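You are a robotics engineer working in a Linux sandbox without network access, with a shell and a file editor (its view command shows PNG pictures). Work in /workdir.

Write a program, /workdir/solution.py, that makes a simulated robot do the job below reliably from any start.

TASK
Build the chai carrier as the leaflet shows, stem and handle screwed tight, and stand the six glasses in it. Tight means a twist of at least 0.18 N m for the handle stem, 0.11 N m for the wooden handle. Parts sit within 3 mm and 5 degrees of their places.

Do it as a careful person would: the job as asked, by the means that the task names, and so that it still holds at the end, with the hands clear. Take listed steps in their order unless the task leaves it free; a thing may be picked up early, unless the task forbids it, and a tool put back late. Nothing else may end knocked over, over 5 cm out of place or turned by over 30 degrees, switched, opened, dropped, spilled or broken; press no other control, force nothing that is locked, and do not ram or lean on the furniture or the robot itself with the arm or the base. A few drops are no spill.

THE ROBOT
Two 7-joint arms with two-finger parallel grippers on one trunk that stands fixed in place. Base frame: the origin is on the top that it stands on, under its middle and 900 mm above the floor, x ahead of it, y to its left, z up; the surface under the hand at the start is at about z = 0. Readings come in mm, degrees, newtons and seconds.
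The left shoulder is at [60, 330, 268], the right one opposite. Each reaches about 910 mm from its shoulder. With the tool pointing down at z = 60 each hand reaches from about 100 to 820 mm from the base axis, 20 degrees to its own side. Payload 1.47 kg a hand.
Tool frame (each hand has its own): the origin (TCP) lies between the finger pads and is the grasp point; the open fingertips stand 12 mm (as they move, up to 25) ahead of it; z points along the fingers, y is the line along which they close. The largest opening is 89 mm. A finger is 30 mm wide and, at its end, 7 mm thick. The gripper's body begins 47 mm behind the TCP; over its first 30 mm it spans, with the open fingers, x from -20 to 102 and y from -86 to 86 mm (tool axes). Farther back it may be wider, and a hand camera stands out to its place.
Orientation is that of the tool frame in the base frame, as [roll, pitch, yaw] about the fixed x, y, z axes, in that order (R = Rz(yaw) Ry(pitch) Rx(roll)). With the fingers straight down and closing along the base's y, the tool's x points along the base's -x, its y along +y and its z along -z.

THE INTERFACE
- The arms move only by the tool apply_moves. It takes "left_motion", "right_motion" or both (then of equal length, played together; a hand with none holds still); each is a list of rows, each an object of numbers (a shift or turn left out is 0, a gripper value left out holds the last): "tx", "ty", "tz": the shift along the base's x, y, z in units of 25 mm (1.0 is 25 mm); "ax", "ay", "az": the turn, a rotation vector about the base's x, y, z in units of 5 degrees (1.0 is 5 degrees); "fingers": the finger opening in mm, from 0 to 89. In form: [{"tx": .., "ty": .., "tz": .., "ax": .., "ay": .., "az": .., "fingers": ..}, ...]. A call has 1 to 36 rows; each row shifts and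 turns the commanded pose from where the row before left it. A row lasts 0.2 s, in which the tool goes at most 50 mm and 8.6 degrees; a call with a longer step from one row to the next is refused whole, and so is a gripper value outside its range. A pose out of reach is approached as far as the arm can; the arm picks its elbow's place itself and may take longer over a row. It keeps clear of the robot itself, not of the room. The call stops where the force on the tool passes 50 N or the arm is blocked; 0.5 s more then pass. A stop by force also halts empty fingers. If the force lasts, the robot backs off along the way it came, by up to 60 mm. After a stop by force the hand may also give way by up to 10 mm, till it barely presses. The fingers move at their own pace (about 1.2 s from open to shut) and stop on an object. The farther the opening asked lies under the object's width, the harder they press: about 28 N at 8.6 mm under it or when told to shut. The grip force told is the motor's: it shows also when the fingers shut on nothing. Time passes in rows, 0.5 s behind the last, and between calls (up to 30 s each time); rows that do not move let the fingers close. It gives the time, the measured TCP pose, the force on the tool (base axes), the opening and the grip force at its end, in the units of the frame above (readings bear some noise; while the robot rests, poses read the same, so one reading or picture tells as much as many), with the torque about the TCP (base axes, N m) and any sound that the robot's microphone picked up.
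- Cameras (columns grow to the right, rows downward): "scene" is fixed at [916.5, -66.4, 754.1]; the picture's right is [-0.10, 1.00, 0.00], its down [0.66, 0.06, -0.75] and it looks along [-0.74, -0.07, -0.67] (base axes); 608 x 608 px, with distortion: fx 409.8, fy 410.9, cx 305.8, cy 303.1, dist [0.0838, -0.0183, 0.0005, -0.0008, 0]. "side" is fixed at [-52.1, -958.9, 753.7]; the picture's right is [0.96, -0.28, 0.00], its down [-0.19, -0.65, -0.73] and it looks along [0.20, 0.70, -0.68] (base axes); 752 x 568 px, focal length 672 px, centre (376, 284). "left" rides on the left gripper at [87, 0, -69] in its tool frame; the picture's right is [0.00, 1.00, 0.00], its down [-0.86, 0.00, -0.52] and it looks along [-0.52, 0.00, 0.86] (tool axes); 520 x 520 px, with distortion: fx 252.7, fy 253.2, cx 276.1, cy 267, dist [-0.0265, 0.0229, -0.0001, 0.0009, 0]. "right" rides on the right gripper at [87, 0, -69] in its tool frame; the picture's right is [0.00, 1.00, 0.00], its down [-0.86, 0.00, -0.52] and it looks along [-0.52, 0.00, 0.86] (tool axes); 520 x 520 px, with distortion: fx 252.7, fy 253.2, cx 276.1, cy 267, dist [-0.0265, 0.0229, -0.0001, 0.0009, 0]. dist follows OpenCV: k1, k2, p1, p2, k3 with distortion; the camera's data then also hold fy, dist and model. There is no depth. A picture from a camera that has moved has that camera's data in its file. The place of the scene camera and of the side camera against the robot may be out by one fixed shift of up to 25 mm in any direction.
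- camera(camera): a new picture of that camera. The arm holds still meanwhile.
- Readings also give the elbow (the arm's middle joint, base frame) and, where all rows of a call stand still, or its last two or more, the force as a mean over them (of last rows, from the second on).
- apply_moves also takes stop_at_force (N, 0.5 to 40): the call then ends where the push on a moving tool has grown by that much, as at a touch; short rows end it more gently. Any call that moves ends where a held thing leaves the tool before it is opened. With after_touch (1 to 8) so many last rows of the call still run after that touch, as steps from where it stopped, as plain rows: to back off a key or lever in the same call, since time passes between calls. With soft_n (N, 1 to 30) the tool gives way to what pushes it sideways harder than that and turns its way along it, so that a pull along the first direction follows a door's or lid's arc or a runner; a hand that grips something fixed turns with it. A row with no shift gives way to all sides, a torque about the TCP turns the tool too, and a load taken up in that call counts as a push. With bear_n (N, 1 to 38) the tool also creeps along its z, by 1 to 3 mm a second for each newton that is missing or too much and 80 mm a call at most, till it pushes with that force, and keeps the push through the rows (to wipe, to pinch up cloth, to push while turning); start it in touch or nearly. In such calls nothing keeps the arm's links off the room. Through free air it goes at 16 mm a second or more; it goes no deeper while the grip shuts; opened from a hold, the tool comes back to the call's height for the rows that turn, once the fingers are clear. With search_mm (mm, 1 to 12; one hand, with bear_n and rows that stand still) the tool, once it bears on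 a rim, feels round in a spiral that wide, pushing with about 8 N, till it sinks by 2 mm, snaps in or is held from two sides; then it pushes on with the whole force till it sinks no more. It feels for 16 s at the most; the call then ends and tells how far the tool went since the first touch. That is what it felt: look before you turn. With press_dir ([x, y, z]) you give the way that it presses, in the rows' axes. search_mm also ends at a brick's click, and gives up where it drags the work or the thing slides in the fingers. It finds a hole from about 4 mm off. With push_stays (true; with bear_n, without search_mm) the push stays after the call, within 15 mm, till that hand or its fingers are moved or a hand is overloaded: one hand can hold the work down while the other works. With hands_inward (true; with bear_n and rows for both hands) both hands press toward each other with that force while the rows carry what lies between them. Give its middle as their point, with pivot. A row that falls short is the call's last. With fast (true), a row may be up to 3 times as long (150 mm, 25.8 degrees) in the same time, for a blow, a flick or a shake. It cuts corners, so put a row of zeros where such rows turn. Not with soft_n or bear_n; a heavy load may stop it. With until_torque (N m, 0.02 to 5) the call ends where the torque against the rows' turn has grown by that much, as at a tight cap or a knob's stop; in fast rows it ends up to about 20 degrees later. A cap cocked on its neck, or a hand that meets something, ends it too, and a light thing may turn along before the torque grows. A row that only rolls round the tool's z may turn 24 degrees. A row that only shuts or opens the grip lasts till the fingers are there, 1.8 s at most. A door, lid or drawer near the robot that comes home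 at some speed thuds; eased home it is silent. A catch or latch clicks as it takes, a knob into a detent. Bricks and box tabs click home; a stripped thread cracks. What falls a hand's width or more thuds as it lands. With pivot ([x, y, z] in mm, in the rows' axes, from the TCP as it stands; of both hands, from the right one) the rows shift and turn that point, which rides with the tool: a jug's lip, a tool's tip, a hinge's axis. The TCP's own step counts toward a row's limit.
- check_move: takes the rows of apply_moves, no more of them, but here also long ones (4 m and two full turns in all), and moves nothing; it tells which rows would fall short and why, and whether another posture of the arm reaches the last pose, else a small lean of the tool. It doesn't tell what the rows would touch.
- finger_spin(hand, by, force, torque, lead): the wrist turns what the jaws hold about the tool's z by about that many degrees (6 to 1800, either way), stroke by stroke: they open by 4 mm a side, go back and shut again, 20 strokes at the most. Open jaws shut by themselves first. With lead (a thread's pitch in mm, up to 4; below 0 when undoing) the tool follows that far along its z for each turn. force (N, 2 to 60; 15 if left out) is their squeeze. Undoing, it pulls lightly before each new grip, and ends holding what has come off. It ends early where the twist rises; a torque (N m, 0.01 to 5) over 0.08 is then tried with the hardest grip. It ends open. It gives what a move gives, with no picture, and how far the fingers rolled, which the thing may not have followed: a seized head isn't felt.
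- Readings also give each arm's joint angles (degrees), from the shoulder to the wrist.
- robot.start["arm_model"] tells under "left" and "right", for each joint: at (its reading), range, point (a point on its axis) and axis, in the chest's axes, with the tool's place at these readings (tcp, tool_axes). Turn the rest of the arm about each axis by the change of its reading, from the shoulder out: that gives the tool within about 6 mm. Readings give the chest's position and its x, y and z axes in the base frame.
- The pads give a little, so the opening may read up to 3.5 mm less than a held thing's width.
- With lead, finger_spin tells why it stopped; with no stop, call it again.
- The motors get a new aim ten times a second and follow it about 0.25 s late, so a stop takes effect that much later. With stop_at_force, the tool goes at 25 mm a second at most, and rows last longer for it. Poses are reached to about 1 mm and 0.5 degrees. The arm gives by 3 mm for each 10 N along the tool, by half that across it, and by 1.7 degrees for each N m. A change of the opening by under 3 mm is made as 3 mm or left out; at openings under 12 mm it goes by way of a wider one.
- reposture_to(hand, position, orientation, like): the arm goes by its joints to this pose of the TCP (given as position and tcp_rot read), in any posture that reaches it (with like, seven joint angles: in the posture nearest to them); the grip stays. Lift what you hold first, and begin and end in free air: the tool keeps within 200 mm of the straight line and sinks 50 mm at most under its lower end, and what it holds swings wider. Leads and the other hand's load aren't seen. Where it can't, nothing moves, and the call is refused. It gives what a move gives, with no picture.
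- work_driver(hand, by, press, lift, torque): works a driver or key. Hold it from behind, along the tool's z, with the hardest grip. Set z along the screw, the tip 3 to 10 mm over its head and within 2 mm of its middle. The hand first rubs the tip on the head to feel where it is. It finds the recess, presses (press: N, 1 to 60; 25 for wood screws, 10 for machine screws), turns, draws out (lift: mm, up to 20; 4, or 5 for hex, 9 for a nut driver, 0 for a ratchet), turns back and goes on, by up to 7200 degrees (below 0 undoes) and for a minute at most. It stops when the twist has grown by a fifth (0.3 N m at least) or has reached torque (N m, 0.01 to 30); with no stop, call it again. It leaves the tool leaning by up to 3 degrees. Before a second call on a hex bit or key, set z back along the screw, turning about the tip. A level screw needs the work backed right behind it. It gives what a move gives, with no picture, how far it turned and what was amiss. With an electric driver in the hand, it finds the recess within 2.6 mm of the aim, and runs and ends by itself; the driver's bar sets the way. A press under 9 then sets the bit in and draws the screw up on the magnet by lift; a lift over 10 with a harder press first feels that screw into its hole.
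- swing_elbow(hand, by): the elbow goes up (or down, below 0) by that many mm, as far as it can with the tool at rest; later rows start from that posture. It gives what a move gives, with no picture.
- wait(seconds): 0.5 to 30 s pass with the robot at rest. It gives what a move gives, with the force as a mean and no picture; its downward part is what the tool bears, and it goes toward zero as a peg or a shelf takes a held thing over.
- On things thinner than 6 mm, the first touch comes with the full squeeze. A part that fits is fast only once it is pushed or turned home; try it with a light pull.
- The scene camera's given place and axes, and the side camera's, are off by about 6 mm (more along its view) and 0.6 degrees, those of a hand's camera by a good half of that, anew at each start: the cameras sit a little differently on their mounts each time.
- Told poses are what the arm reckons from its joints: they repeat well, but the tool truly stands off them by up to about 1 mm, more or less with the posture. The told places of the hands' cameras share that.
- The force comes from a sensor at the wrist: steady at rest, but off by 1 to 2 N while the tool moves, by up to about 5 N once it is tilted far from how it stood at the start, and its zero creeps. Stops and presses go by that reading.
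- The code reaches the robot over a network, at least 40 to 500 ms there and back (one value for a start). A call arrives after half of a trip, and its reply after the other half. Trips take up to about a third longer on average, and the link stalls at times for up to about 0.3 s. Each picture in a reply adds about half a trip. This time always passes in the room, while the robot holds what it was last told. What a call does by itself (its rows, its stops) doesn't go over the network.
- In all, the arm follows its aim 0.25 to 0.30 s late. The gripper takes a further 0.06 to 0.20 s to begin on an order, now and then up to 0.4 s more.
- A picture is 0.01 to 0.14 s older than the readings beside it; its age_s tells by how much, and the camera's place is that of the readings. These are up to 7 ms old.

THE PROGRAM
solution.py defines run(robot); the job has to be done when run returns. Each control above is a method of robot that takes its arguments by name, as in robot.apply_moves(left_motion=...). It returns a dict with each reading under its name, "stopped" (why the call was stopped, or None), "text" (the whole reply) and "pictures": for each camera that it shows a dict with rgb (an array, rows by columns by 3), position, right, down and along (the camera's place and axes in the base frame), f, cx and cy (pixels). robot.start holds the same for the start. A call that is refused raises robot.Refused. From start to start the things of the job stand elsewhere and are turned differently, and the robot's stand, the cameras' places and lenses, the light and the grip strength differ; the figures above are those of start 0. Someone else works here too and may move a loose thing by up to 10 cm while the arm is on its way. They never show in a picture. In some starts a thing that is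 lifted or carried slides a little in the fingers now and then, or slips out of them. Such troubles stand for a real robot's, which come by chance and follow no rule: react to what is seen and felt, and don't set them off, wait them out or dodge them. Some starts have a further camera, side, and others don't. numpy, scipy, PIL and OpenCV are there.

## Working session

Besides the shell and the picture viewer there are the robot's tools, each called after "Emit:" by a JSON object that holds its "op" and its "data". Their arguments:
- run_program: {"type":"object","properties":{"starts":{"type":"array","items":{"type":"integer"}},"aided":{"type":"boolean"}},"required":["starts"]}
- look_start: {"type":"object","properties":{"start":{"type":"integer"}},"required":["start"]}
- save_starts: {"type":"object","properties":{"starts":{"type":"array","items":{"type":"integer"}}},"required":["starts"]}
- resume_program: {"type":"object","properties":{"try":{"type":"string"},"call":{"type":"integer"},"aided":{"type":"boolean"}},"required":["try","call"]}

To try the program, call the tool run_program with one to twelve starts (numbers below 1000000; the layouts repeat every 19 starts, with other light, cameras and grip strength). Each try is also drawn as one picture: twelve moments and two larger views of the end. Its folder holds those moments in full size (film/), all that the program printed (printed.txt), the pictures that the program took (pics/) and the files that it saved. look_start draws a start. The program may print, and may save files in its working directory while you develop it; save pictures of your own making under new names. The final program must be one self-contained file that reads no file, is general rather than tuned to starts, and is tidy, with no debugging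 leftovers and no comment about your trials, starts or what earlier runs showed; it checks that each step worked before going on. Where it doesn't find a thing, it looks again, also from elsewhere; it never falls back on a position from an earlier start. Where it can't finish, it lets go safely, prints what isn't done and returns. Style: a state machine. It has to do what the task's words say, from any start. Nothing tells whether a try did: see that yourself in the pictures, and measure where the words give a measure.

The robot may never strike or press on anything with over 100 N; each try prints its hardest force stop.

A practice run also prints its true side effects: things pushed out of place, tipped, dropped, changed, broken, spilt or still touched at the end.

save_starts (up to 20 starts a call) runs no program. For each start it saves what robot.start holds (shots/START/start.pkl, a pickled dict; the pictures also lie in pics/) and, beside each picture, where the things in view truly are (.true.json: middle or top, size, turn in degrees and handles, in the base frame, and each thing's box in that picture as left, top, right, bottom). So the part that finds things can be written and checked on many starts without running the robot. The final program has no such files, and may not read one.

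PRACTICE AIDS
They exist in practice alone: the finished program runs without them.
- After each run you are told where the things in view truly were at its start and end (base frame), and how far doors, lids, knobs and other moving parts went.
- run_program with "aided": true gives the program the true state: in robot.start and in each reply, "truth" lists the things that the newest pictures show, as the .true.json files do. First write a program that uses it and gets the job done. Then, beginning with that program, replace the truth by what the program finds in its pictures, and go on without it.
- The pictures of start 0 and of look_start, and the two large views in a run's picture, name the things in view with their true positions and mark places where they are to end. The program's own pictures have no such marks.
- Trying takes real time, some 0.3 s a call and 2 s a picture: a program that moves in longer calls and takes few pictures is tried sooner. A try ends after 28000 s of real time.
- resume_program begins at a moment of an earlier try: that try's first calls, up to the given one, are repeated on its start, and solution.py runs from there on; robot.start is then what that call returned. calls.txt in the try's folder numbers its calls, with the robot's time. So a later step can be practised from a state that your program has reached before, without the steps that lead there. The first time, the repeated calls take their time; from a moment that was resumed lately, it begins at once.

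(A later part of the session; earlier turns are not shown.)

```bash
cd /workdir; for s in 236 238 230; do echo == $s; grep -v "picture\|follow base\|lowered\|inserted\|shows" runs/041_start$s/log.txt | awk '$1>150' | sed 's/glass\[[^]]*\]//g; s/  */ /g' | cut -c1-190 | head -52; done
```

```text
== 236
 157.6 grasped w 8.1 hold [-0.2 0. 69.9] F [-1.6 -0.1 0.3] q [ 68.4 20.6 3.5 118.3 -1.5 41.2 -3.2]
 165.2 clear_site
 165.2 set_aside stem[206. 193. 13.]
 165.2 grasp stem[206. 193. 13.] plan(71,left,g8)
 174.7 follow stem[206. 193. 13.] moved [ 1.2 -0. ] true-est [-1.6 -0. 0.2] yaw -179.0 est -178.7 tilt 91 score 0.79 seen 1.00
 181.0 grasped w 18.0 hold [-33.6 0. 9.9] F [0.7 0.4 0.6] q [ 37.9 -15.9 -4. 170.7 11.6 37. -154.4]
 203.5 clear_site
 203.5 set_aside stem[200. 135. 13.]
 203.5 grasp stem[200. 135. 13.] plan(48,left,g0)
 213.3 follow stem[200. 135. 13.] moved [8.7 0.2] true-est [-3.2 -0.5 0.2] yaw -30.0 est 60.7 tilt 90 score 0.69 seen 1.00
 219.6 grasped w 25.2 hold [40.7 0. 67.4] F [0.1 1.1 1.3] q [ 18.9 -2.1 -7.1 166.5 60.2 52.2 -161.2]
 240.0 clear_site
 240.0 fit_part
 240.0 grasp pillar[ 428. -377. 36.] plan(27,right,g0)
 250.7 follow pillar[ 428. -377. 36.] moved [-0.9 -3.8] true-est [1.6 1.3 0. ] yaw 90.0 est 20.3 tilt 0 score 0.63 seen 1.00
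 257.3 grasped w 13.9 hold [ 0. 0. 48.5] F [1.4 0.5 0.1] q [ -8.2 1. 0.3 149.2 -0.2 29.7 61.7]
 267.8 DROP pillar over [ 262.7 -202.3 37. ]
 270.7 TROUBLE in fit_part : injected drop
 270.7 recover
 273.4 survey
 312.1 parts True base[ 244. -142. 39.] rack[ 226. -534. 23.] handle[ 429. -550. 32.] stem[216. 149. 45.] pillar[ 427. -418. 36.] pillar[ 428. -458. 36.] pillar[ 428. -498. 36.] pillar[ 231.
 312.1 clear_site
 312.1 fit_part
 312.1 grasp pillar[ 231. -209. 23.] plan(49,left,g0)
 330.7 follow pillar[ 231. -209. 23.] moved [ 2.7 -0. ] true-est [-2.4 -0.5 -0. ] yaw 104.0 est -165.8 tilt 90 score 0.80 seen 1.00
 336.8 TROUBLE in grasp : the fingers have no proper grip on the pillar
 336.8 recover
 340.5 survey
 377.1 parts True base[ 244. -142. 39.] rack[ 226. -534. 23.] handle[ 429. -550. 32.] stem[216. 149. 45.] pillar[ 427. -418. 36.] pillar[ 428. -458. 36.] pillar[ 428. -498. 36.] pillar[ 229.
 377.1 clear_site
 377.1 fit_part
 377.1 grasp pillar[ 229. -210. 23.] plan(47,right,g0)
 386.3 follow pillar[ 229. -210. 23.] moved [-1.9 1.7] true-est [ 2.2 -2.1 -0. ] yaw 105.0 est -164.2 tilt 90 score 0.77 seen 1.00
 392.6 TROUBLE in grasp : the fingers have no proper grip on the pillar
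 392.6 recover
 396.3 survey
 434.7 parts True base[ 244. -142. 39.] rack[ 226. -534. 23.] handle[ 429. -550. 32.] stem[216. 149. 45.] pillar[ 427. -418. 36.] pillar[ 428. -458. 36.] pillar[ 428. -497. 36.] pillar[ 227.
 434.7 clear_site
 434.7 fit_part
 434.7 grasp pillar[ 227. -208. 23.] plan(44,right,g0)
 443.1 follow pillar[ 227. -208. 23.] moved [-2.5 1.3] true-est [ 2.9 -1.4 -0. ] yaw 107.0 est -162.5 tilt 90 score 0.77 seen 1.00
 449.1 TROUBLE in grasp : the fingers have no proper grip on the pillar
 449.1 recover
 452.7 survey
 492.6 parts True base[ 244. -142. 39.] rack[ 226. -534. 23.] handle[ 429. -550. 32.] stem[216. 149. 45.] pillar[ 427. -418. 36.] pillar[ 225. -207. 23.]_ pillar[ 428. -497. 36.] pillar[ 427
 492.6 clear_site
 492.6 fit_part
 492.6 grasp pillar[ 225. -207. 23.] plan(44,right,g0)
 501.3 follow pillar[ 225. -207. 23.] moved [-1.3 1.3] true-est [ 2.3 -1.8 -0. ] yaw 108.0 est -161.7 tilt 90 score 0.76 seen 1.00
 507.5 TROUBLE in grasp : the fingers have no proper grip on the pillar
 507.5 recover
 511.3 survey
== 238
 165.2 PECKS [-0.2 -1.6]
 170.0 fit_part
 170.0 grasp pillar[ 379. -469. 36.] plan(26,right,g0)
 173.0 follow pillar[ 379. -469. 36.] moved [-0.7 -0.1] true-est [ 0.8 -0.5 0. ] yaw 90.0 est 14.3 tilt 0 score 0.73 seen 1.00
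 178.8 grasped w 14.1 hold [ 0.2 0. 47.9] F [ 0.7 -0.4 1.8] q [-23.8 -3. 0.2 154. -0.4 28.9 52.5]
 200.5 fit_part
 200.5 grasp pillar[ 379. -509. 36.] plan(38,right,g0)
 205.7 follow pillar[ 379. -509. 36.] moved [-1.1 -0.1] true-est [ 1.2 -0.9 0. ] yaw 90.0 est -39.0 tilt 0 score 0.71 seen 1.00
 211.9 grasped w 14.1 hold [ 0.2 0. 48.1] F [0.6 0.1 0.7] q [-27.9 0. -1.6 150.4 0.2 29.6 39.5]
 226.3 DROP pillar over [ 360.7 -170.2 43. ]
 229.1 TROUBLE in fit_part : injected drop
 229.1 recover
 232.1 survey
 270.9 parts True base[ 305. -237. 39.] pillar[ 358. -365. 36.]* pillar[ 251. -110. 36.]* rack[ 153. -532. 23.] handle[ 379. -602. 32.] stem[140. -60. 45.] pillar[ 337. -157. 23.]_ pillar[ 3
 270.9 fit_part
 270.9 grasp pillar[ 337. -157. 23.] plan(49,right,g0)
 283.6 follow pillar[ 337. -157. 23.] moved [-1.9 1.8] true-est [ 1.4 -1.1 -0. ] yaw -114.0 est -24.2 tilt 90 score 0.74 seen 1.00
 289.8 TROUBLE in grasp : the fingers have no proper grip on the pillar
 289.8 recover
 293.6 survey
 333.3 parts True base[ 305. -237. 39.] pillar[ 359. -365. 36.]* pillar[ 251. -110. 36.]* rack[ 153. -532. 23.] handle[ 379. -602. 32.] stem[140. -60. 45.] pillar[ 378. -549. 36.] pillar[ 34
 333.3 fit_part
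 333.3 grasp pillar[ 341. -157. 23.] plan(90,right,g15)
 342.5 follow pillar[ 341. -157. 23.] moved [1.4 1.8] true-est [-1.9 -1.3 -0. ] yaw -113.0 est -22.5 tilt 90 score 0.79 seen 1.00
 348.8 grasped w 13.7 hold [-39.8 0. 35. ] F [0.4 0.1 0.2] q [ 30.7 -7.8 5.6 163.3 -36.5 20.4 -87.2]
 360.1 EVENT apply_moves stopped in row 6 (right hand): the arm was blocked; the commanded pose is now the measured one [] [ 292.5 -324.5 144.3]
 360.1 TROUBLE in fit_part : stopped in row 6 (right hand): the arm was blocked; the commanded pose is now the measured one
 360.1 recover
 360.1 put_back right
 361.6 TROUBLE in put_back : the right hand cannot get there
 361.6 recover
 361.6 put_back right
 361.6 TROUBLE in put_back : the right hand cannot get there
 361.6 recover
 361.6 put_back right
 370.9 REFUSED reposture_to was refused: it found no way there; nothing moved right [ 85.3 22.5 -38.1 120.9 -3.2 4.5 -13.2] -> [116.8 64.7 -59.7 106.5 0.9 -38. 53.4] other [-85.1 -30.1 -2.1 
 372.4 REFUSED reposture_to was refused: it found no way there; nothing moved right [ 95.2 35.9 -44.2 116.5 3.8 -8.6 2.5] -> [116.8 64.7 -59.7 106.5 0.9 -38. 53.4] other [-85.1 -30.1 -2.1 12
 374.1 REFUSED reposture_to was refused: it found no way there; nothing moved right [107.7 52.4 -51.5 110.1 5.8 -25.9 29.3] -> [116.8 64.7 -59.7 106.5 0.9 -38. 53.4] other [-85.1 -30.1 -2.1 
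 375.3 REFUSED reposture_to was refused: it found no way there; nothing moved right [108.4 51.3 -50.4 109.8 6.3 -23.6 30.5] -> [116.8 64.7 -59.7 106.5 0.9 -38. 53.4] other [-85.1 -30.1 -2.1 
 376.5 REFUSED reposture_to was refused: it found no way there; nothing moved right [110.9 56.7 -53.7 107.3 6.8 -27.3 35. ] -> [116.8 64.7 -59.7 106.5 0.9 -38. 53.4] other [-85.1 -30.1 -2.1 
 376.5 TROUBLE in put_back : the right hand cannot get there
 376.5 recover
 376.5 put_back right
 377.6 REFUSED reposture_to was refused: it found no way there; nothing moved right [111. 56.6 -53.7 107.3 6.7 -27.2 35.1] -> [112. 61.8 -54.4 105. 2.6 -38.7 46.5] other [-85.1 -30.1 -2.1 12
 377.6 REFUSED reposture_to was refused: it found no way there; nothing moved right [111. 56.6 -53.7 107.3 6.7 -27.2 35.1] -> [111.6 61. -54.3 105.2 3.6 -36.1 42.8] other [-85.1 -30.1 -2.1 1
 379.2 REFUSED reposture_to was refused: it found no way there; nothing moved right [110.1 57. -51.4 107.1 5.4 -32.3 35. ] -> [112. 61.8 -54.4 105. 2.6 -38.7 46.5] other [-85.1 -30.1 -2.1 12
 380.4 REFUSED reposture_to was refused: it found no way there; nothing moved right [110. 57. -50.7 106.9 5.9 -33.5 35.5] -> [112. 61.8 -54.4 105. 2.6 -38.7 46.5] other [-85.1 -30.1 -2.1 125
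 381.7 REFUSED reposture_to was refused: it found no way there; nothing moved right [108.9 55.9 -48.4 106.7 8. -33.7 32. ] -> [112. 61.8 -54.4 105. 2.6 -38.7 46.5] other [-85.1 -30.1 -2.1 12
 381.7 TROUBLE in put_back : the right hand cannot get there
 381.7 recover
 381.7 put_back right
 382.8 REFUSED reposture_to was refused: it found no way there; nothing moved right [109. 55.5 -48.5 106.8 7.7 -33.5 31.9] -> [116.8 64.7 -59.7 106.5 0.9 -38. 53.4] other [-85.1 -30.1 -2.1 1
== 230
 156.9 clear_site
 156.9 fit_part
 156.9 grasp pillar[ 379. -431. 36.] plan(30,right,g0)
 170.9 follow pillar[ 379. -431. 36.] moved [ 0.3 -0.4] true-est [-0.3 1.2 0. ] yaw 90.0 est 47.9 tilt 0 score 0.68 seen 1.00
 176.4 grasped w 14.0 hold [ 0.1 0. 48.9] F [ 0.5 -0.1 0.1] q [-17.9 -5.1 0.3 156.2 -0.1 29. 54.4]
 196.7 fit_part
 196.7 grasp pillar[ 379. -471. 36.] plan(30,right,g0)
 199.7 follow pillar[ 379. -471. 36.] moved [ 0.9 -0.4] true-est [-0.4 1.2 0. ] yaw 90.0 est -22.6 tilt 0 score 0.72 seen 1.00
 204.9 grasped w 14.0 hold [ 0.3 0. 48.9] F [0. 0. 0.1] q [-23.5 -2.6 -0.3 153.4 0.1 29.4 88.8]
 214.8 DROP pillar over [ 290.4 -180.6 45. ]
 217.4 TROUBLE in fit_part : injected drop
 217.4 recover
 220.3 survey
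 257.0 parts True base[ 309. -238. 39.] pillar[ 381. -356. 36.]* rack[ 134. -550. 23.] handle[ 379. -603. 32.] stem[124. -89. 45.] pillar[ 379. -510. 36.] pillar[ 323. -172. 23.]_ pillar[ 37
 257.0 fit_part
 257.0 grasp pillar[ 323. -172. 23.] plan(146,right,g15)
 267.6 follow pillar[ 323. -172. 23.] moved [-0. -0.6] true-est [-1. 1.1 0. ] yaw -83.0 est -172.9 tilt 90 score 0.70 seen 1.00
 273.2 grasped w 14.0 hold [-40. 0. 34.7] F [0.3 0. 0.3] q [ 25.3 3. 1.6 146.1 6.8 45.5 14.3]
 285.5 DROP pillar over [ 292.9 -292.6 41.3]
 288.2 TROUBLE in fit_part : injected drop
 288.2 recover
 291.1 survey
 327.8 parts True base[ 309. -238. 39.] pillar[ 381. -356. 36.]* rack[ 134. -550. 23.] handle[ 379. -604. 32.] stem[124. -89. 45.] pillar[ 379. -511. 36.] pillar[ 379. -551. 36.] pillar[ 129
 327.8 fit_part
 327.8 grasp pillar[ 379. -511. 36.] plan(30,right,g0)
 337.3 follow pillar[ 379. -511. 36.] moved [-0.2 0.3] true-est [0.3 0.3 0. ] yaw 90.0 est -28.7 tilt 0 score 0.63 seen 1.00
 342.8 grasped w 14.0 hold [ 0.3 0. 48.4] F [0.4 0.2 0.6] q [ -27.5 0.3 -2. 150. 0. 29.8 -136. ]
 363.9 fit_part
 363.9 grasp pillar[ 379. -551. 36.] plan(30,right,g0)
 371.6 follow pillar[ 379. -551. 36.] moved [-0.1 0.2] true-est [0.1 0.8 0. ] yaw 90.0 est -27.0 tilt 0 score 0.70 seen 1.00
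 377.1 grasped w 14.0 hold [ 0.1 0. 48.6] F [ 0.4 -0.1 0.4] q [-35.4 3.7 0.8 145.7 -0.3 30.6 97.5]
 398.0 fit_part
 398.0 set_aside pillar[ 129. -329. 7.]
 398.0 roll_out pillar[ 129. -329. 7.]
 398.0 TROUBLE in roll_out : no finger reaches the pillar
 398.0 recover
 403.5 survey
 438.5 parts True base[ 309. -239. 39.] pillar[ 381. -357. 36.]* pillar[ 381. -121. 36.]* pillar[ 237. -121. 36.]* rack[ 134. -550. 23.] handle[ 379. -604. 32.] stem[124. -90. 45.] pillar[ 1
 438.5 fit_part
 438.5 set_aside pillar[ 129. -328. 7.]
 438.5 roll_out pillar[ 129. -328. 7.]
 438.5 TROUBLE in roll_out : no finger reaches the pillar
 438.5 recover
 438.5 survey
 481.7 parts True base[ 309. -239. 39.] pillar[ 381. -357. 36.]* pillar[ 381. -121. 36.]* pillar[ 237. -121. 36.]* rack[ 134. -550. 23.] handle[ 379. -604. 32.] stem[124. -90. 45.] pillar[ 1
 481.7 fit_part
 481.7 set_aside pillar[ 129. -329. 7.]
 481.7 roll_out pillar[ 129. -329. 7.]
 481.7 TROUBLE in roll_out : no finger reaches the pillar
 481.7 recover
 481.7 survey
 522.9 parts True base[ 308. -239. 39.] pillar[ 381. -357. 36.]* pillar[ 380. -121. 36.]* pillar[ 236. -121. 36.]* rack[ 133. -550. 23.] handle[ 379. -603. 32.] stem[124. -90. 45.] pillar[ 1
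```

```bash
cd /workdir; awk '$1>348 && $1<362' runs/041_start238/moves.txt | cut -c1-210; for s in 231 232 235 237 239; do echo == $s; grep "grasp pillar.* 23\.\]\|grasp pillar.*  7\.\]\|TROUBLE\|PECKS\|SLID\|END\|set_aside pillar\|roll_out" runs/041_start$s/log.txt | grep -v injected | cut -c1-110; done
```

```text
 348.8 apply_moves right 1 {} [ 325.5 -149.3   46.6] w 13.7 F [0.4 0.1 0.2] T [0.01, 0.06, 0.0] q [ 30.7  -7.8   5.6 163.3 -36.5  20.4 -87.2]  
 350.6 apply_moves right 5 {} [ 325.4 -148.9   66.3] w 13.7 F [ 1.   0.4 -0.5] T [-0.07, 0.13, -0.03] q [ 33.5 -12.7   4.5 163.6 -29.7  24.6 -92.9]  
 352.1 apply_moves right 4 {} [ 325.7 -149.4  179.6] w 13.7 F [ 0.8  0.3 -0.5] T [-0.04, 0.12, -0.02] q [  40.5  -31.6    1.2  156.5  -16.7   49.8 -105.7]  
 354.2 reposture_to right 0 {} [ 245.  -376.3  290.7] w 13.7 F [ 0.8  0.7 -0.3] T [-0.1, 0.12, 0.01] q [ -12.5  -59.9   -0.9  149.9   -0.8   90.2 -104.6]  
 355.9 reposture_to right 0 {} [ 234.2 -385.2  216.8] w 13.7 F [ 0.3  0.5 -0.5] T [-0.06, 0.03, 0.08] q [ -37.8  -21.5   18.1  140.6    3.6   99.8 -133.4]  
 357.7 reposture_to right 0 {} [ 234.8 -358.6  180.4] w 13.7 F [ 0.   0.3 -0.6] T [-0.01, 0.01, 0.07] q [ -66.7   15.7   40.5  131.2    8.6  109.7 -164.5]  
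 360.1 apply_moves right 7 {} [ 292.5 -324.5  144.3] w 13.7 F [0.3 0.2 0.1] T [-0.08, -0.07, 0.07] q [ -58.2   29.1   40.   123.5   10.8  103.8 -155.3] stopped in row 6 (right hand): the arm was blocked; the co
 361.6 apply_moves right 4 {} [ 293.2 -324.4  180.1] w 13.7 F [ 0.5  0.4 -0.2] T [-0.05, -0.02, 0.12] q [ -59.6   23.9   41.7  122.9   13.4  108.9 -155.5]  
== 231
 292.3 grasp pillar[273.  78.  23.] plan(45,left,g0)
 368.0 grasp pillar[240. 116.  23.] plan(47,left,g0)
 406.9   lowered 2.6 SLID [0.5 0.4] F [-0.7  0.3  0.9]
 454.5   PECKS [0.2 0.6]
 517.0 END troubles 2 real 635 cpu 39
== 232
 192.6 grasp pillar[235. -11.  23.] plan(51,right,g8)
 237.8   PECKS [ 0.8 -0.9]
 310.7 grasp pillar[241. -16.  23.] plan(56,left,g8)
 345.8 TROUBLE in fit_part : the carrier is not where it was
 396.8 grasp pillar[242. -16.  23.] plan(56,left,g8)
 451.4   PECKS [-0.3  1.2]
 569.2   lowered 4.0 SLID [0.2 0.1] F [-0.4 -0.7  0.1]
 579.5 END troubles 3 real 745 cpu 43
== 235
 241.7 grasp pillar[ 311. -158.   23.] plan(47,left,g0)
 333.1   PECKS [ 1.2 -0.3]
 402.7 set_aside pillar[ 255. -253.   23.]
 402.7 grasp pillar[ 255. -253.   23.] plan(111,left,g22)
 449.9 grasp pillar[380. 285.   7.] plan(33,left,g0)
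 486.0   PECKS [-1.  -0.6]
 543.1 END troubles 2 real 682 cpu 40
== 237
 238.2 grasp pillar[ 363. -288.   23.] plan(61,right,g8)
 263.7 TROUBLE in fit_part : stopped in row 5 (right hand): the held thing left the tool; the commanded pose i
 306.1 grasp pillar[ 323. -230.   23.] plan(51,right,g0)
 412.3   PECKS [-0.8  0.8]
 462.4 END troubles 2 real 586 cpu 31
== 239
 247.9 grasp pillar[ 341. -266.   23.] plan(61,right,g8)
 287.8 TROUBLE in fit_part : the pillar does not show in its seat
 464.1 grasp pillar[ 243. -291.   23.] plan(56,left,g0)
 513.1 TROUBLE in fit_part : stopped in row 3 (left hand): the held thing left the tool; the commanded pose is
 586.1   lowered 5.7 SLID [-0.1  0.1] F [ 0.  -0.4 -1. ]
 596.5 END troubles 4 real 747 cpu 45
```

```bash
cd /workdir && wc -l src/*.py && ls dev && cat /tmp/ed.py && cat build.sh
```

```text
   72 src/a_head.py
  171 src/b_things.py
   98 src/c_body.py
  275 src/d_arm.py
  205 src/e_view.py
  187 src/f_plan.py
  190 src/g_eyes.py
  273 src/h_hands.py
  227 src/i_job.py
 1698 total
base.py
body.py
c1.py
c2.py
c3.py
c4.py
c5.py
c6.py
cam.py
dry.py
e1.py
e10.py
e11.py
e12.py
e13.py
e14.py
e15.py
e2.py
e3.py
e4.py
e5.py
e6.py
e7.py
e8.py
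e9.py
f2.py
f3.py
feas.py
fit0.py
g1.py
gl.py
gl2.py
hy.py
k1.py
k2.py
k3.py
k4.py
kin.py
layouts.py
log.sh
meas.py
meas2.py
off.py
old_job.py
ov.py
pecks.py
pecks2.py
sheet.py
show.py
src_023
src_031
src_035
src_036
src_038
sv.py
tip.py
tiph.py
tr.sh
v1.py
v10.py
v11.py
v12.py
v13.py
v14.py
v15.py
v2.py
v3.py
v4.py
v5.py
v6.py
v7.py
v8.py
v9.py
why.py
x_drop.py
x_fall.py
x_hd.py
x_log.py
x_odd.py
x_onbase.py
x_oracle.py
x_rep.py
x_res.py
x_short.py
x_time.py
x_truth.py
import sys
def sub(f,a,b):
    p='/workdir/src/'+f; s=open(p).read()
    assert s.count(a)==1,(f,s.count(a),a[:60]); open(p,'w').write(s.replace(a,b))
#!/bin/bash
# build.sh [extra dev files]: concatenates the parts into solution.py
cd /workdir; cat src/*.py "$@" > solution.py; python -m pyflakes solution.py 2>/dev/null; wc -l solution.py
```

```bash
cd /workdir && cat src/a_head.py src/b_things.py src/c_body.py
```

```text
"""Builds the chai carrier: pillars, rack, stem, six glasses, wooden handle.

Lengths are in mm, angles in degrees, poses are 4 x 4 matrices in the base frame.
"""
from collections import namedtuple
from contextlib import suppress

import cv2
import numpy as np
from scipy.ndimage import gaussian_filter, map_coordinates
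from scipy.sparse.csgraph import dijkstra
from scipy.spatial.transform import Rotation

UP = np.array([0., 0., 1.])


class Trouble(Exception):
    """A step did not work out; the state machine looks again and goes on."""


class Refusal(Trouble):
    """A move could not be begun."""


# ---------------------------------------------------------------- poses

def shift(x=0., y=0., z=0.):
    pose = np.eye(4)
    pose[:3, 3] = x, y, z
    return pose


def turn(x=0., y=0., z=0.):
    """The pose of a rotation vector."""
    pose = np.eye(4)
    pose[:3, :3] = Rotation.from_rotvec([x, y, z], degrees=True).as_matrix()
    return pose


def tool(yaw, lean=0.):
    """Fingers down; a positive lean raises the camera's side of the hand."""
    return turn(z=yaw) @ turn(y=lean + 180)


def inverse(pose):
    return np.linalg.inv(pose)


def apply(pose, points):
    """Maps points by one pose, or by each pose of a stack."""
    return points @ np.swapaxes(pose[..., :3, :3], -1, -2) + pose[..., None, :3, 3]


def heading(vector):
    return np.degrees(np.arctan2(vector[1], vector[0]))


def roll_pitch_yaw(pose):
    yaw = heading(pose[:, 0])
    rest = turn(z=-yaw) @ pose
    return np.array([heading((rest[1, 1], -rest[1, 2])), heading((rest[0, 0], -rest[2, 0])), yaw])


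def norm(vectors):
    return np.linalg.norm(vectors, axis=-1)


def circle(count):
    angles = np.arange(count) * 2 * np.pi / count
    return np.c_[np.cos(angles), np.sin(angles), np.zeros(count)]


# ---------------------------------------------------------------- the things

# A piece is a rectangle round the z axis, widened by a radius that changes with the height above the thing's foot.
Piece = namedtuple('Piece', 'heights radii material length width', defaults=(None, 0, 0))
SHAPES = {
    'base': [Piece((0, 16), (0, 0), 'teak', 130, 84), Piece((16, 78), (4, 4), 'brass')],
    'rack': [Piece((0, 6), (0, 0), 'pine', 130, 84)],
    'deck': [Piece((56, 62), (0, 0), 'pine', 130, 84)],  # the rack on its pillars, measured from the base's foot
    'pillar': [Piece((10, 50), (7, 7), 'brass'), Piece((50, 60), (4, 4), 'brass'), Piece((0, 10), (4, 4), 'brass')],
    'stem': [Piece((0, 4), (13.5, 13.5), 'brass'), Piece((4, 58), (8.5, 8.5), 'brass'),
             Piece((58, 78), (12, 12), 'brass'), Piece((78, 90), (3.5, 3.5), 'brass')],
    'handle': [Piece((14, 15.6, 19.5, 26.5, 30.4, 32), (.5, 4, 5.5, 5.5, 4, .5), 'teak', 4.5, 34),
               Piece((0, 14), (12, 12), 'brass')],
    'glass': [Piece((0, 85), (20, 29), 'glass')],
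    'brim': [Piece((84, 85), (29, 29), 'veil')],  # what shows best of a glass in the rack
    'rest': [Piece((0, 20), (0, 0), length=50, width=98)],
    'board': [Piece((0, 16), (0, 0), length=32, width=25)],
    'zone': [Piece((0, 100), (75, 75))],
    'column': [Piece((0, 14), (63, 63)), Piece((14, 270), (46, 46))],
    'mast': [Piece((0, 70), (46, 46)), Piece((70, 112), (0, 0), length=62, width=26), Piece((112, 800), (22, 22))],
}
PLATES = 'base', 'rack', 'deck'
CORNERS = np.array([(x, y, 16.) for x in (-118, 118) for y in (-72, 72)])
PADS = np.array([(x, y, 16.) for x in (0, -78, 78) for y in (-44, 44)])
# Where the feet of the parts belong on the base, in the leaflet's order.
SEATS = {'pillar': CORNERS - 10 * UP, 'rack': [56 * UP], 'stem': [62 * UP], 'glass': PADS, 'handle': [140 * UP]}
TWISTS = {'stem': .18, 'handle': .11}  # N m that count as tight
BOARD = 16  # the top of the board that the pillars and the handle come on
# For a thing on its side: how high its middle lies, where that is on its axis, and how far the axis dips.
LYING = {'pillar': (7, 30, 0), 'stem': (12.8, 45, 1.2), 'glass': (24.4, 42.5, -6), 'handle': (10.8, 23, 3)}


def lying(kind, place, direction):
    """The pose of a thing that lies with its middle over the place, its axis this way and its x axis upward."""
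    height, middle, dip = LYING[kind]
    return shift(place[0], place[1], height) @ turn(z=direction + 180) @ turn(y=-90 - dip) @ shift(z=-middle)


def rims(piece, count=24):
    """Points round a piece at each of its heights."""
    ring = circle(count)
    corners = np.clip(ring * (1.5 + 2 * max(piece.radii)), -1, 1) * (piece.length, piece.width, 0)
    return np.concatenate([corners + radius * ring + height * UP for height, radius in zip(piece.heights, piece.radii)])


class Thing:
    def __init__(self, kind, pose, pads=PADS):
        self.kind, self.pose, self.pieces = kind, pose, SHAPES[kind]
        self.pads = pads  # for a plate: where pads or open holes show on it
        self.points = np.concatenate([rims(piece) for piece in self.pieces])
        self.seat = None  # its pose on the base, once it is built in
        self.turned, self.tight = 0., False  # for the parts that are screwed on
        self.taken_back = False  # whether a hand has tried to put it back

    @property
    def place(self):
        return self.pose[:3, 3]

    @property
    def middle(self):
        return self.place + self.pose[:3, 2] * self.points[:, 2].max() / 2

    @property
    def upright(self):
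        return self.pose[2, 2] > .9

    def likenesses(self, pose):
        """The poses in which the thing looks as it does in this one."""
        round_about = pose[2, 2] > .9 and self.kind not in ('rack', 'handle')
        ends = [pose, pose @ shift(z=60) @ turn(x=180)] if self.kind == 'pillar' and not round_about else [pose]
        return [end @ turn(z=angle) for end in ends for angle in range(0, 360, 15 if round_about else 180)]

    def distance(self, points):
        """How far each point lies outside the thing."""
        x, y, z = np.moveaxis((points - self.place) @ self.pose[:3, :3], -1, 0)
        nearest = np.inf
        for heights, radii, _, length, width in self.pieces:
            flat = box_distance(abs(x) - length, abs(y) - width) - np.interp(z, heights, radii)
            nearest = np.minimum(nearest, box_distance(flat, np.maximum(heights[0] - z, z - heights[-1])))
        return nearest


def box_distance(a, b):
    return np.hypot(np.maximum(a, 0), np.maximum(b, 0)) + np.minimum(np.maximum(a, b), 0)


class World:
    """What is known of the table: the things on it, and how far out it is free."""

    AMPLE = 50
    OVER_ALL = 340  # a TCP height that clears all that stands on the table

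    def __init__(self):
        self.things = []
        self.edge = 400.

    def all(self, kind):
        return [thing for thing in self.things if thing.kind == kind]

    def one(self, kind):
        found = self.all(kind)
        if not found:
            raise Trouble(f'the {kind} was not found')
        return found[0]

    def loose(self, *kinds):
        return [thing for thing in self.things if thing.kind in kinds and thing.seat is None]

    def built(self, kind):
        return [thing for thing in self.all(kind) if thing.seat is not None]

    def open_seats(self, kind):
        """The poses on the base where a part of this kind is still wanted."""
        return [shift(*place) for place in SEATS[kind]
                if all(norm(place - thing.seat[:3, 3]) > 20 for thing in self.built(kind))]

    def due(self):
        """The kind of part that the leaflet asks for next, if any."""
        for kind in SEATS:
            if self.open_seats(kind) or kind in TWISTS and not self.one(kind).tight:
                return kind
        return None

    def carrier(self):
        return [thing for thing in self.things if thing.kind == 'base' or thing.seat is not None]

    def top(self):
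        """The plate of the carrier that shows from above."""
        return Thing('deck' if self.built('rack') else 'base', self.one('base').pose,
                     [seat[:3, 3] for seat in self.open_seats('glass')])

    def move(self, thing, pose):
        thing.pose = pose
        if thing.kind == 'base':
            for part in self.things:
                if part.seat is not None:
                    part.pose = pose @ part.seat

    def ground(self, places, kind):
        """Places on the table, raised onto the flat things that stand there and that this kind would show on."""
        heights = np.zeros(places.shape[:-1])
        for flat in self.all('board') + self.all('base') + self.all('rack'):
            slab = flat.pieces[0]
            if slab.material != SHAPES[kind][0].material:
                top = flat.place[2] + slab.heights[-1]
                heights = np.maximum(heights, top * (flat.distance(places + (top - 1) * UP) < 0))
        return places + heights[..., None] * UP

    def beyond(self, poses):
        """How far poses lie out among the other things, where only a part that has rolled away can be."""
        return np.maximum(poses[..., 0, 3] - self.edge, 0)

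    def room(self, centres, radii, ignore=()):
        """The least gap between each set of balls and the things."""
        gaps = np.full(centres.shape[:-1], 2. * self.AMPLE)
        low = centres[..., 2] - radii < 200 + self.AMPLE
        points, nearest = centres[low], gaps[low]
        for thing in self.things:
            if thing not in ignore:
                near = norm(points - thing.place) < norm(thing.points).max() + 2 * self.AMPLE
                nearest[near] = np.minimum(nearest[near], thing.distance(points[near]))
        gaps[low] = nearest
        return np.minimum((gaps - radii).min(-1), self.AMPLE)

    def margin(self, centres, radii):
        """The least gap to the part of the table behind the parts, where the leaflet and other things stand."""
        x, z = centres[..., 0], centres[..., 2]
        gaps = np.minimum(box_distance(self.edge + 45 - x, z - 290), box_distance(self.edge + 20 - x, z - 45))
        return np.minimum((gaps - radii).min(-1), self.AMPLE)


# ---------------------------------------------------------------- the robot's body

def fingertip(opening):
    """How far the fingertips stand ahead of the TCP."""
    return np.sqrt(55 ** 2 - (opening / 2 - 9) ** 2) - 30


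def hand_balls(opening):
    """Balls (x, y, z, radius) that fill the gripper, in the tool frame."""
    tip, half = fingertip(opening), opening / 2
    balls = [(0, y, -67, 23) for y in (-31, 0, 31)] + [(0, y, -105, 33) for y in (-18, 18)]
    balls += [(0, 0, -140, 42), (0, 0, -180, 42), (0, 42, -172, 14), (-42, 0, -96, 19), (58, 0, -105, 14),
              (90, 0, -78, 23)]
    for side in (-1, 1):
        balls += [(0, side * (half + 15), tip - 50, 16), (0, side * (half + 30), tip - 70, 18)]
        balls += [(x * (15.5 - r), side * (half + r), tip - back, r)
                  for back, r in ((4, 4), (17, 4.5), (31, 5.5)) for x in (-1, 0, 1)]
    return np.array(balls, float)


class Chain:
    """Kinematics and bulk of one arm, for stacks of postures."""

    def __init__(self, model, chest):
        self.rest = np.array(model['at'], float)
        self.low, self.high = np.array(model['range'], float).T
        self.points = np.array(model['point'], float) + chest
        self.axes = np.array(model['axis'], float) / norm(model['axis'])[:, None]
        self.tcp = shift(*(np.array(model['tcp']) + chest))
        self.tcp[:3, :3] = Rotation.from_matrix(np.transpose(model['tool_axes'])).as_matrix()
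        self.shoulder, self.side = self.points[0], np.sign(self.axes[0, 2])
        self.twists = np.zeros((7, 4, 4))
        self.twists[:, :3, :3] = [np.cross(np.eye(3), axis) for axis in self.axes]
        self.twists[:, :3, 3] = np.cross(self.points, self.axes)
        _, across2, upper, across4, fore, across6, along = self.axes * self.side
        shoulder, elbow, wrist, flange = self.points[[1, 3, 5, 6]]
        balls = [(0, shoulder - 15 * across2, 52), (0, shoulder - 15 * across2 - 60 * UP, 50),
                 (1, shoulder + 68 * across2, 47), (1, shoulder + 68 * across2 + 80 * upper, 45),
                 (1, shoulder + 30 * across2 + 130 * upper, 45), (1, shoulder + 175 * upper, 46),
                 (2, shoulder + 235 * upper, 46), (2, elbow + 30 * across4, 47), (3, elbow - 55 * across4, 45),
                 (3, wrist - 275 * fore - 25 * across4, 45), (3, wrist - 210 * fore, 44),
                 (4, wrist - 150 * fore, 42), (4, wrist - 95 * fore - 35 * across6, 38),
                 (4, wrist - 50 * fore - 55 * across6, 34), (4, wrist - 55 * across6, 35),
                 (5, wrist, 42), (5, flange - 100 * along, 43), (5, flange - 60 * along, 42)]
        self.links, self.centres, self.radii = (np.array(column) for column in zip(*balls))

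    def frames(self, postures):
        angles = np.radians(postures - self.rest)[..., None, None]
        frames = np.eye(4) + np.sin(angles) * self.twists + (1 - np.cos(angles)) * (self.twists @ self.twists)
        for joint in range(1, 7):
            frames[:, joint] = frames[:, joint - 1] @ frames[:, joint]
        return frames

    def poses(self, postures):
        return self.frames(postures)[:, 6] @ self.tcp

    def balls(self, postures):
        return apply(self.frames(postures)[:, self.links], self.centres[:, None])[:, :, 0]

    def solve(self, poses, postures, rounds=30):
        """The postures next to the given ones that reach the poses, and which of them do."""
        low, high, held = self.low + 4, self.high - 4, np.zeros(postures.shape, bool)
        low[6], high[6] = -180, 180
        for _ in range(rounds):
            frames = self.frames(postures)
            now = frames[:, 6] @ self.tcp
            spin = Rotation.from_matrix(poses[:, :3, :3] @ now[:, :3, :3].swapaxes(1, 2)).as_rotvec()
            miss = np.c_[(poses - now)[:, :3, 3] / 300, spin]
            axes = (frames[..., :3, :3] @ self.axes[..., None])[..., 0]
            levers = now[:, None, :3, 3] - apply(frames, self.points[:, None])[:, :, 0]
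            gain = np.concatenate([np.cross(axes, levers) / 300, axes], 2)
            gain[held] *= .2
            step = gain @ np.linalg.solve(gain.swapaxes(1, 2) @ gain + 1e-3 * np.eye(6), miss[..., None])
            step = np.degrees(step[..., 0]) * np.where(held, .2, 1)
            postures = postures + step / np.maximum(1, abs(step).max(1, keepdims=True) / 25)
            postures[:, 6] = (postures[:, 6] + 180) % 360 - 180
            postures, held = np.clip(postures, low, high), (postures < low + 1) | (postures > high - 1)
        return postures, (norm(miss) < .002) & (abs(postures[:, 6]) < self.high[6] - 5)

    def seeds(self, poses):
        """First guesses for each pose: the elbow up or swung out, the wrist plain or turned."""
        shapes = [(0, 0, 0, 120, 0, 60, 0), (35, 0, -45, 130, -30, 60, 0), (-35, 0, 45, 130, 30, 60, 0),
                  (0, -10, 0, 150, 70, 70, 0), (0, -10, 0, 150, -70, 70, 0)]
        seeds = np.tile(np.array(shapes, float), (len(poses), 1, 1))
        wrists = poses[:, :3, 3] - 247 * poses[:, :3, 2] - self.shoulder
        seeds[..., 0] += self.side * heading(wrists.T)[:, None]
        tools = self.poses(seeds.reshape(-1, 7)).reshape(len(poses), -1, 4, 4)
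        seeds[..., 6] = np.sign(self.axes[6] @ self.tcp[:3, 2]) * heading((inverse(tools) @ poses[:, None])[..., 0].T).T
        return seeds

    def strain(self, postures):
        """The cost of a posture: twisted, near a joint's end, or near a singularity."""
        room = np.minimum(postures - self.low, self.high - postures)
        return (abs(postures) @ [.02, 0, .1, 0, .08, 0, .01] + np.maximum(0, 16 - room).sum(1)
                + np.maximum(0, 22 - postures[:, 5]) + np.maximum(0, 45 - postures[:, 3])
                + 2 * np.maximum(0, postures[:, 0] - 115))
```

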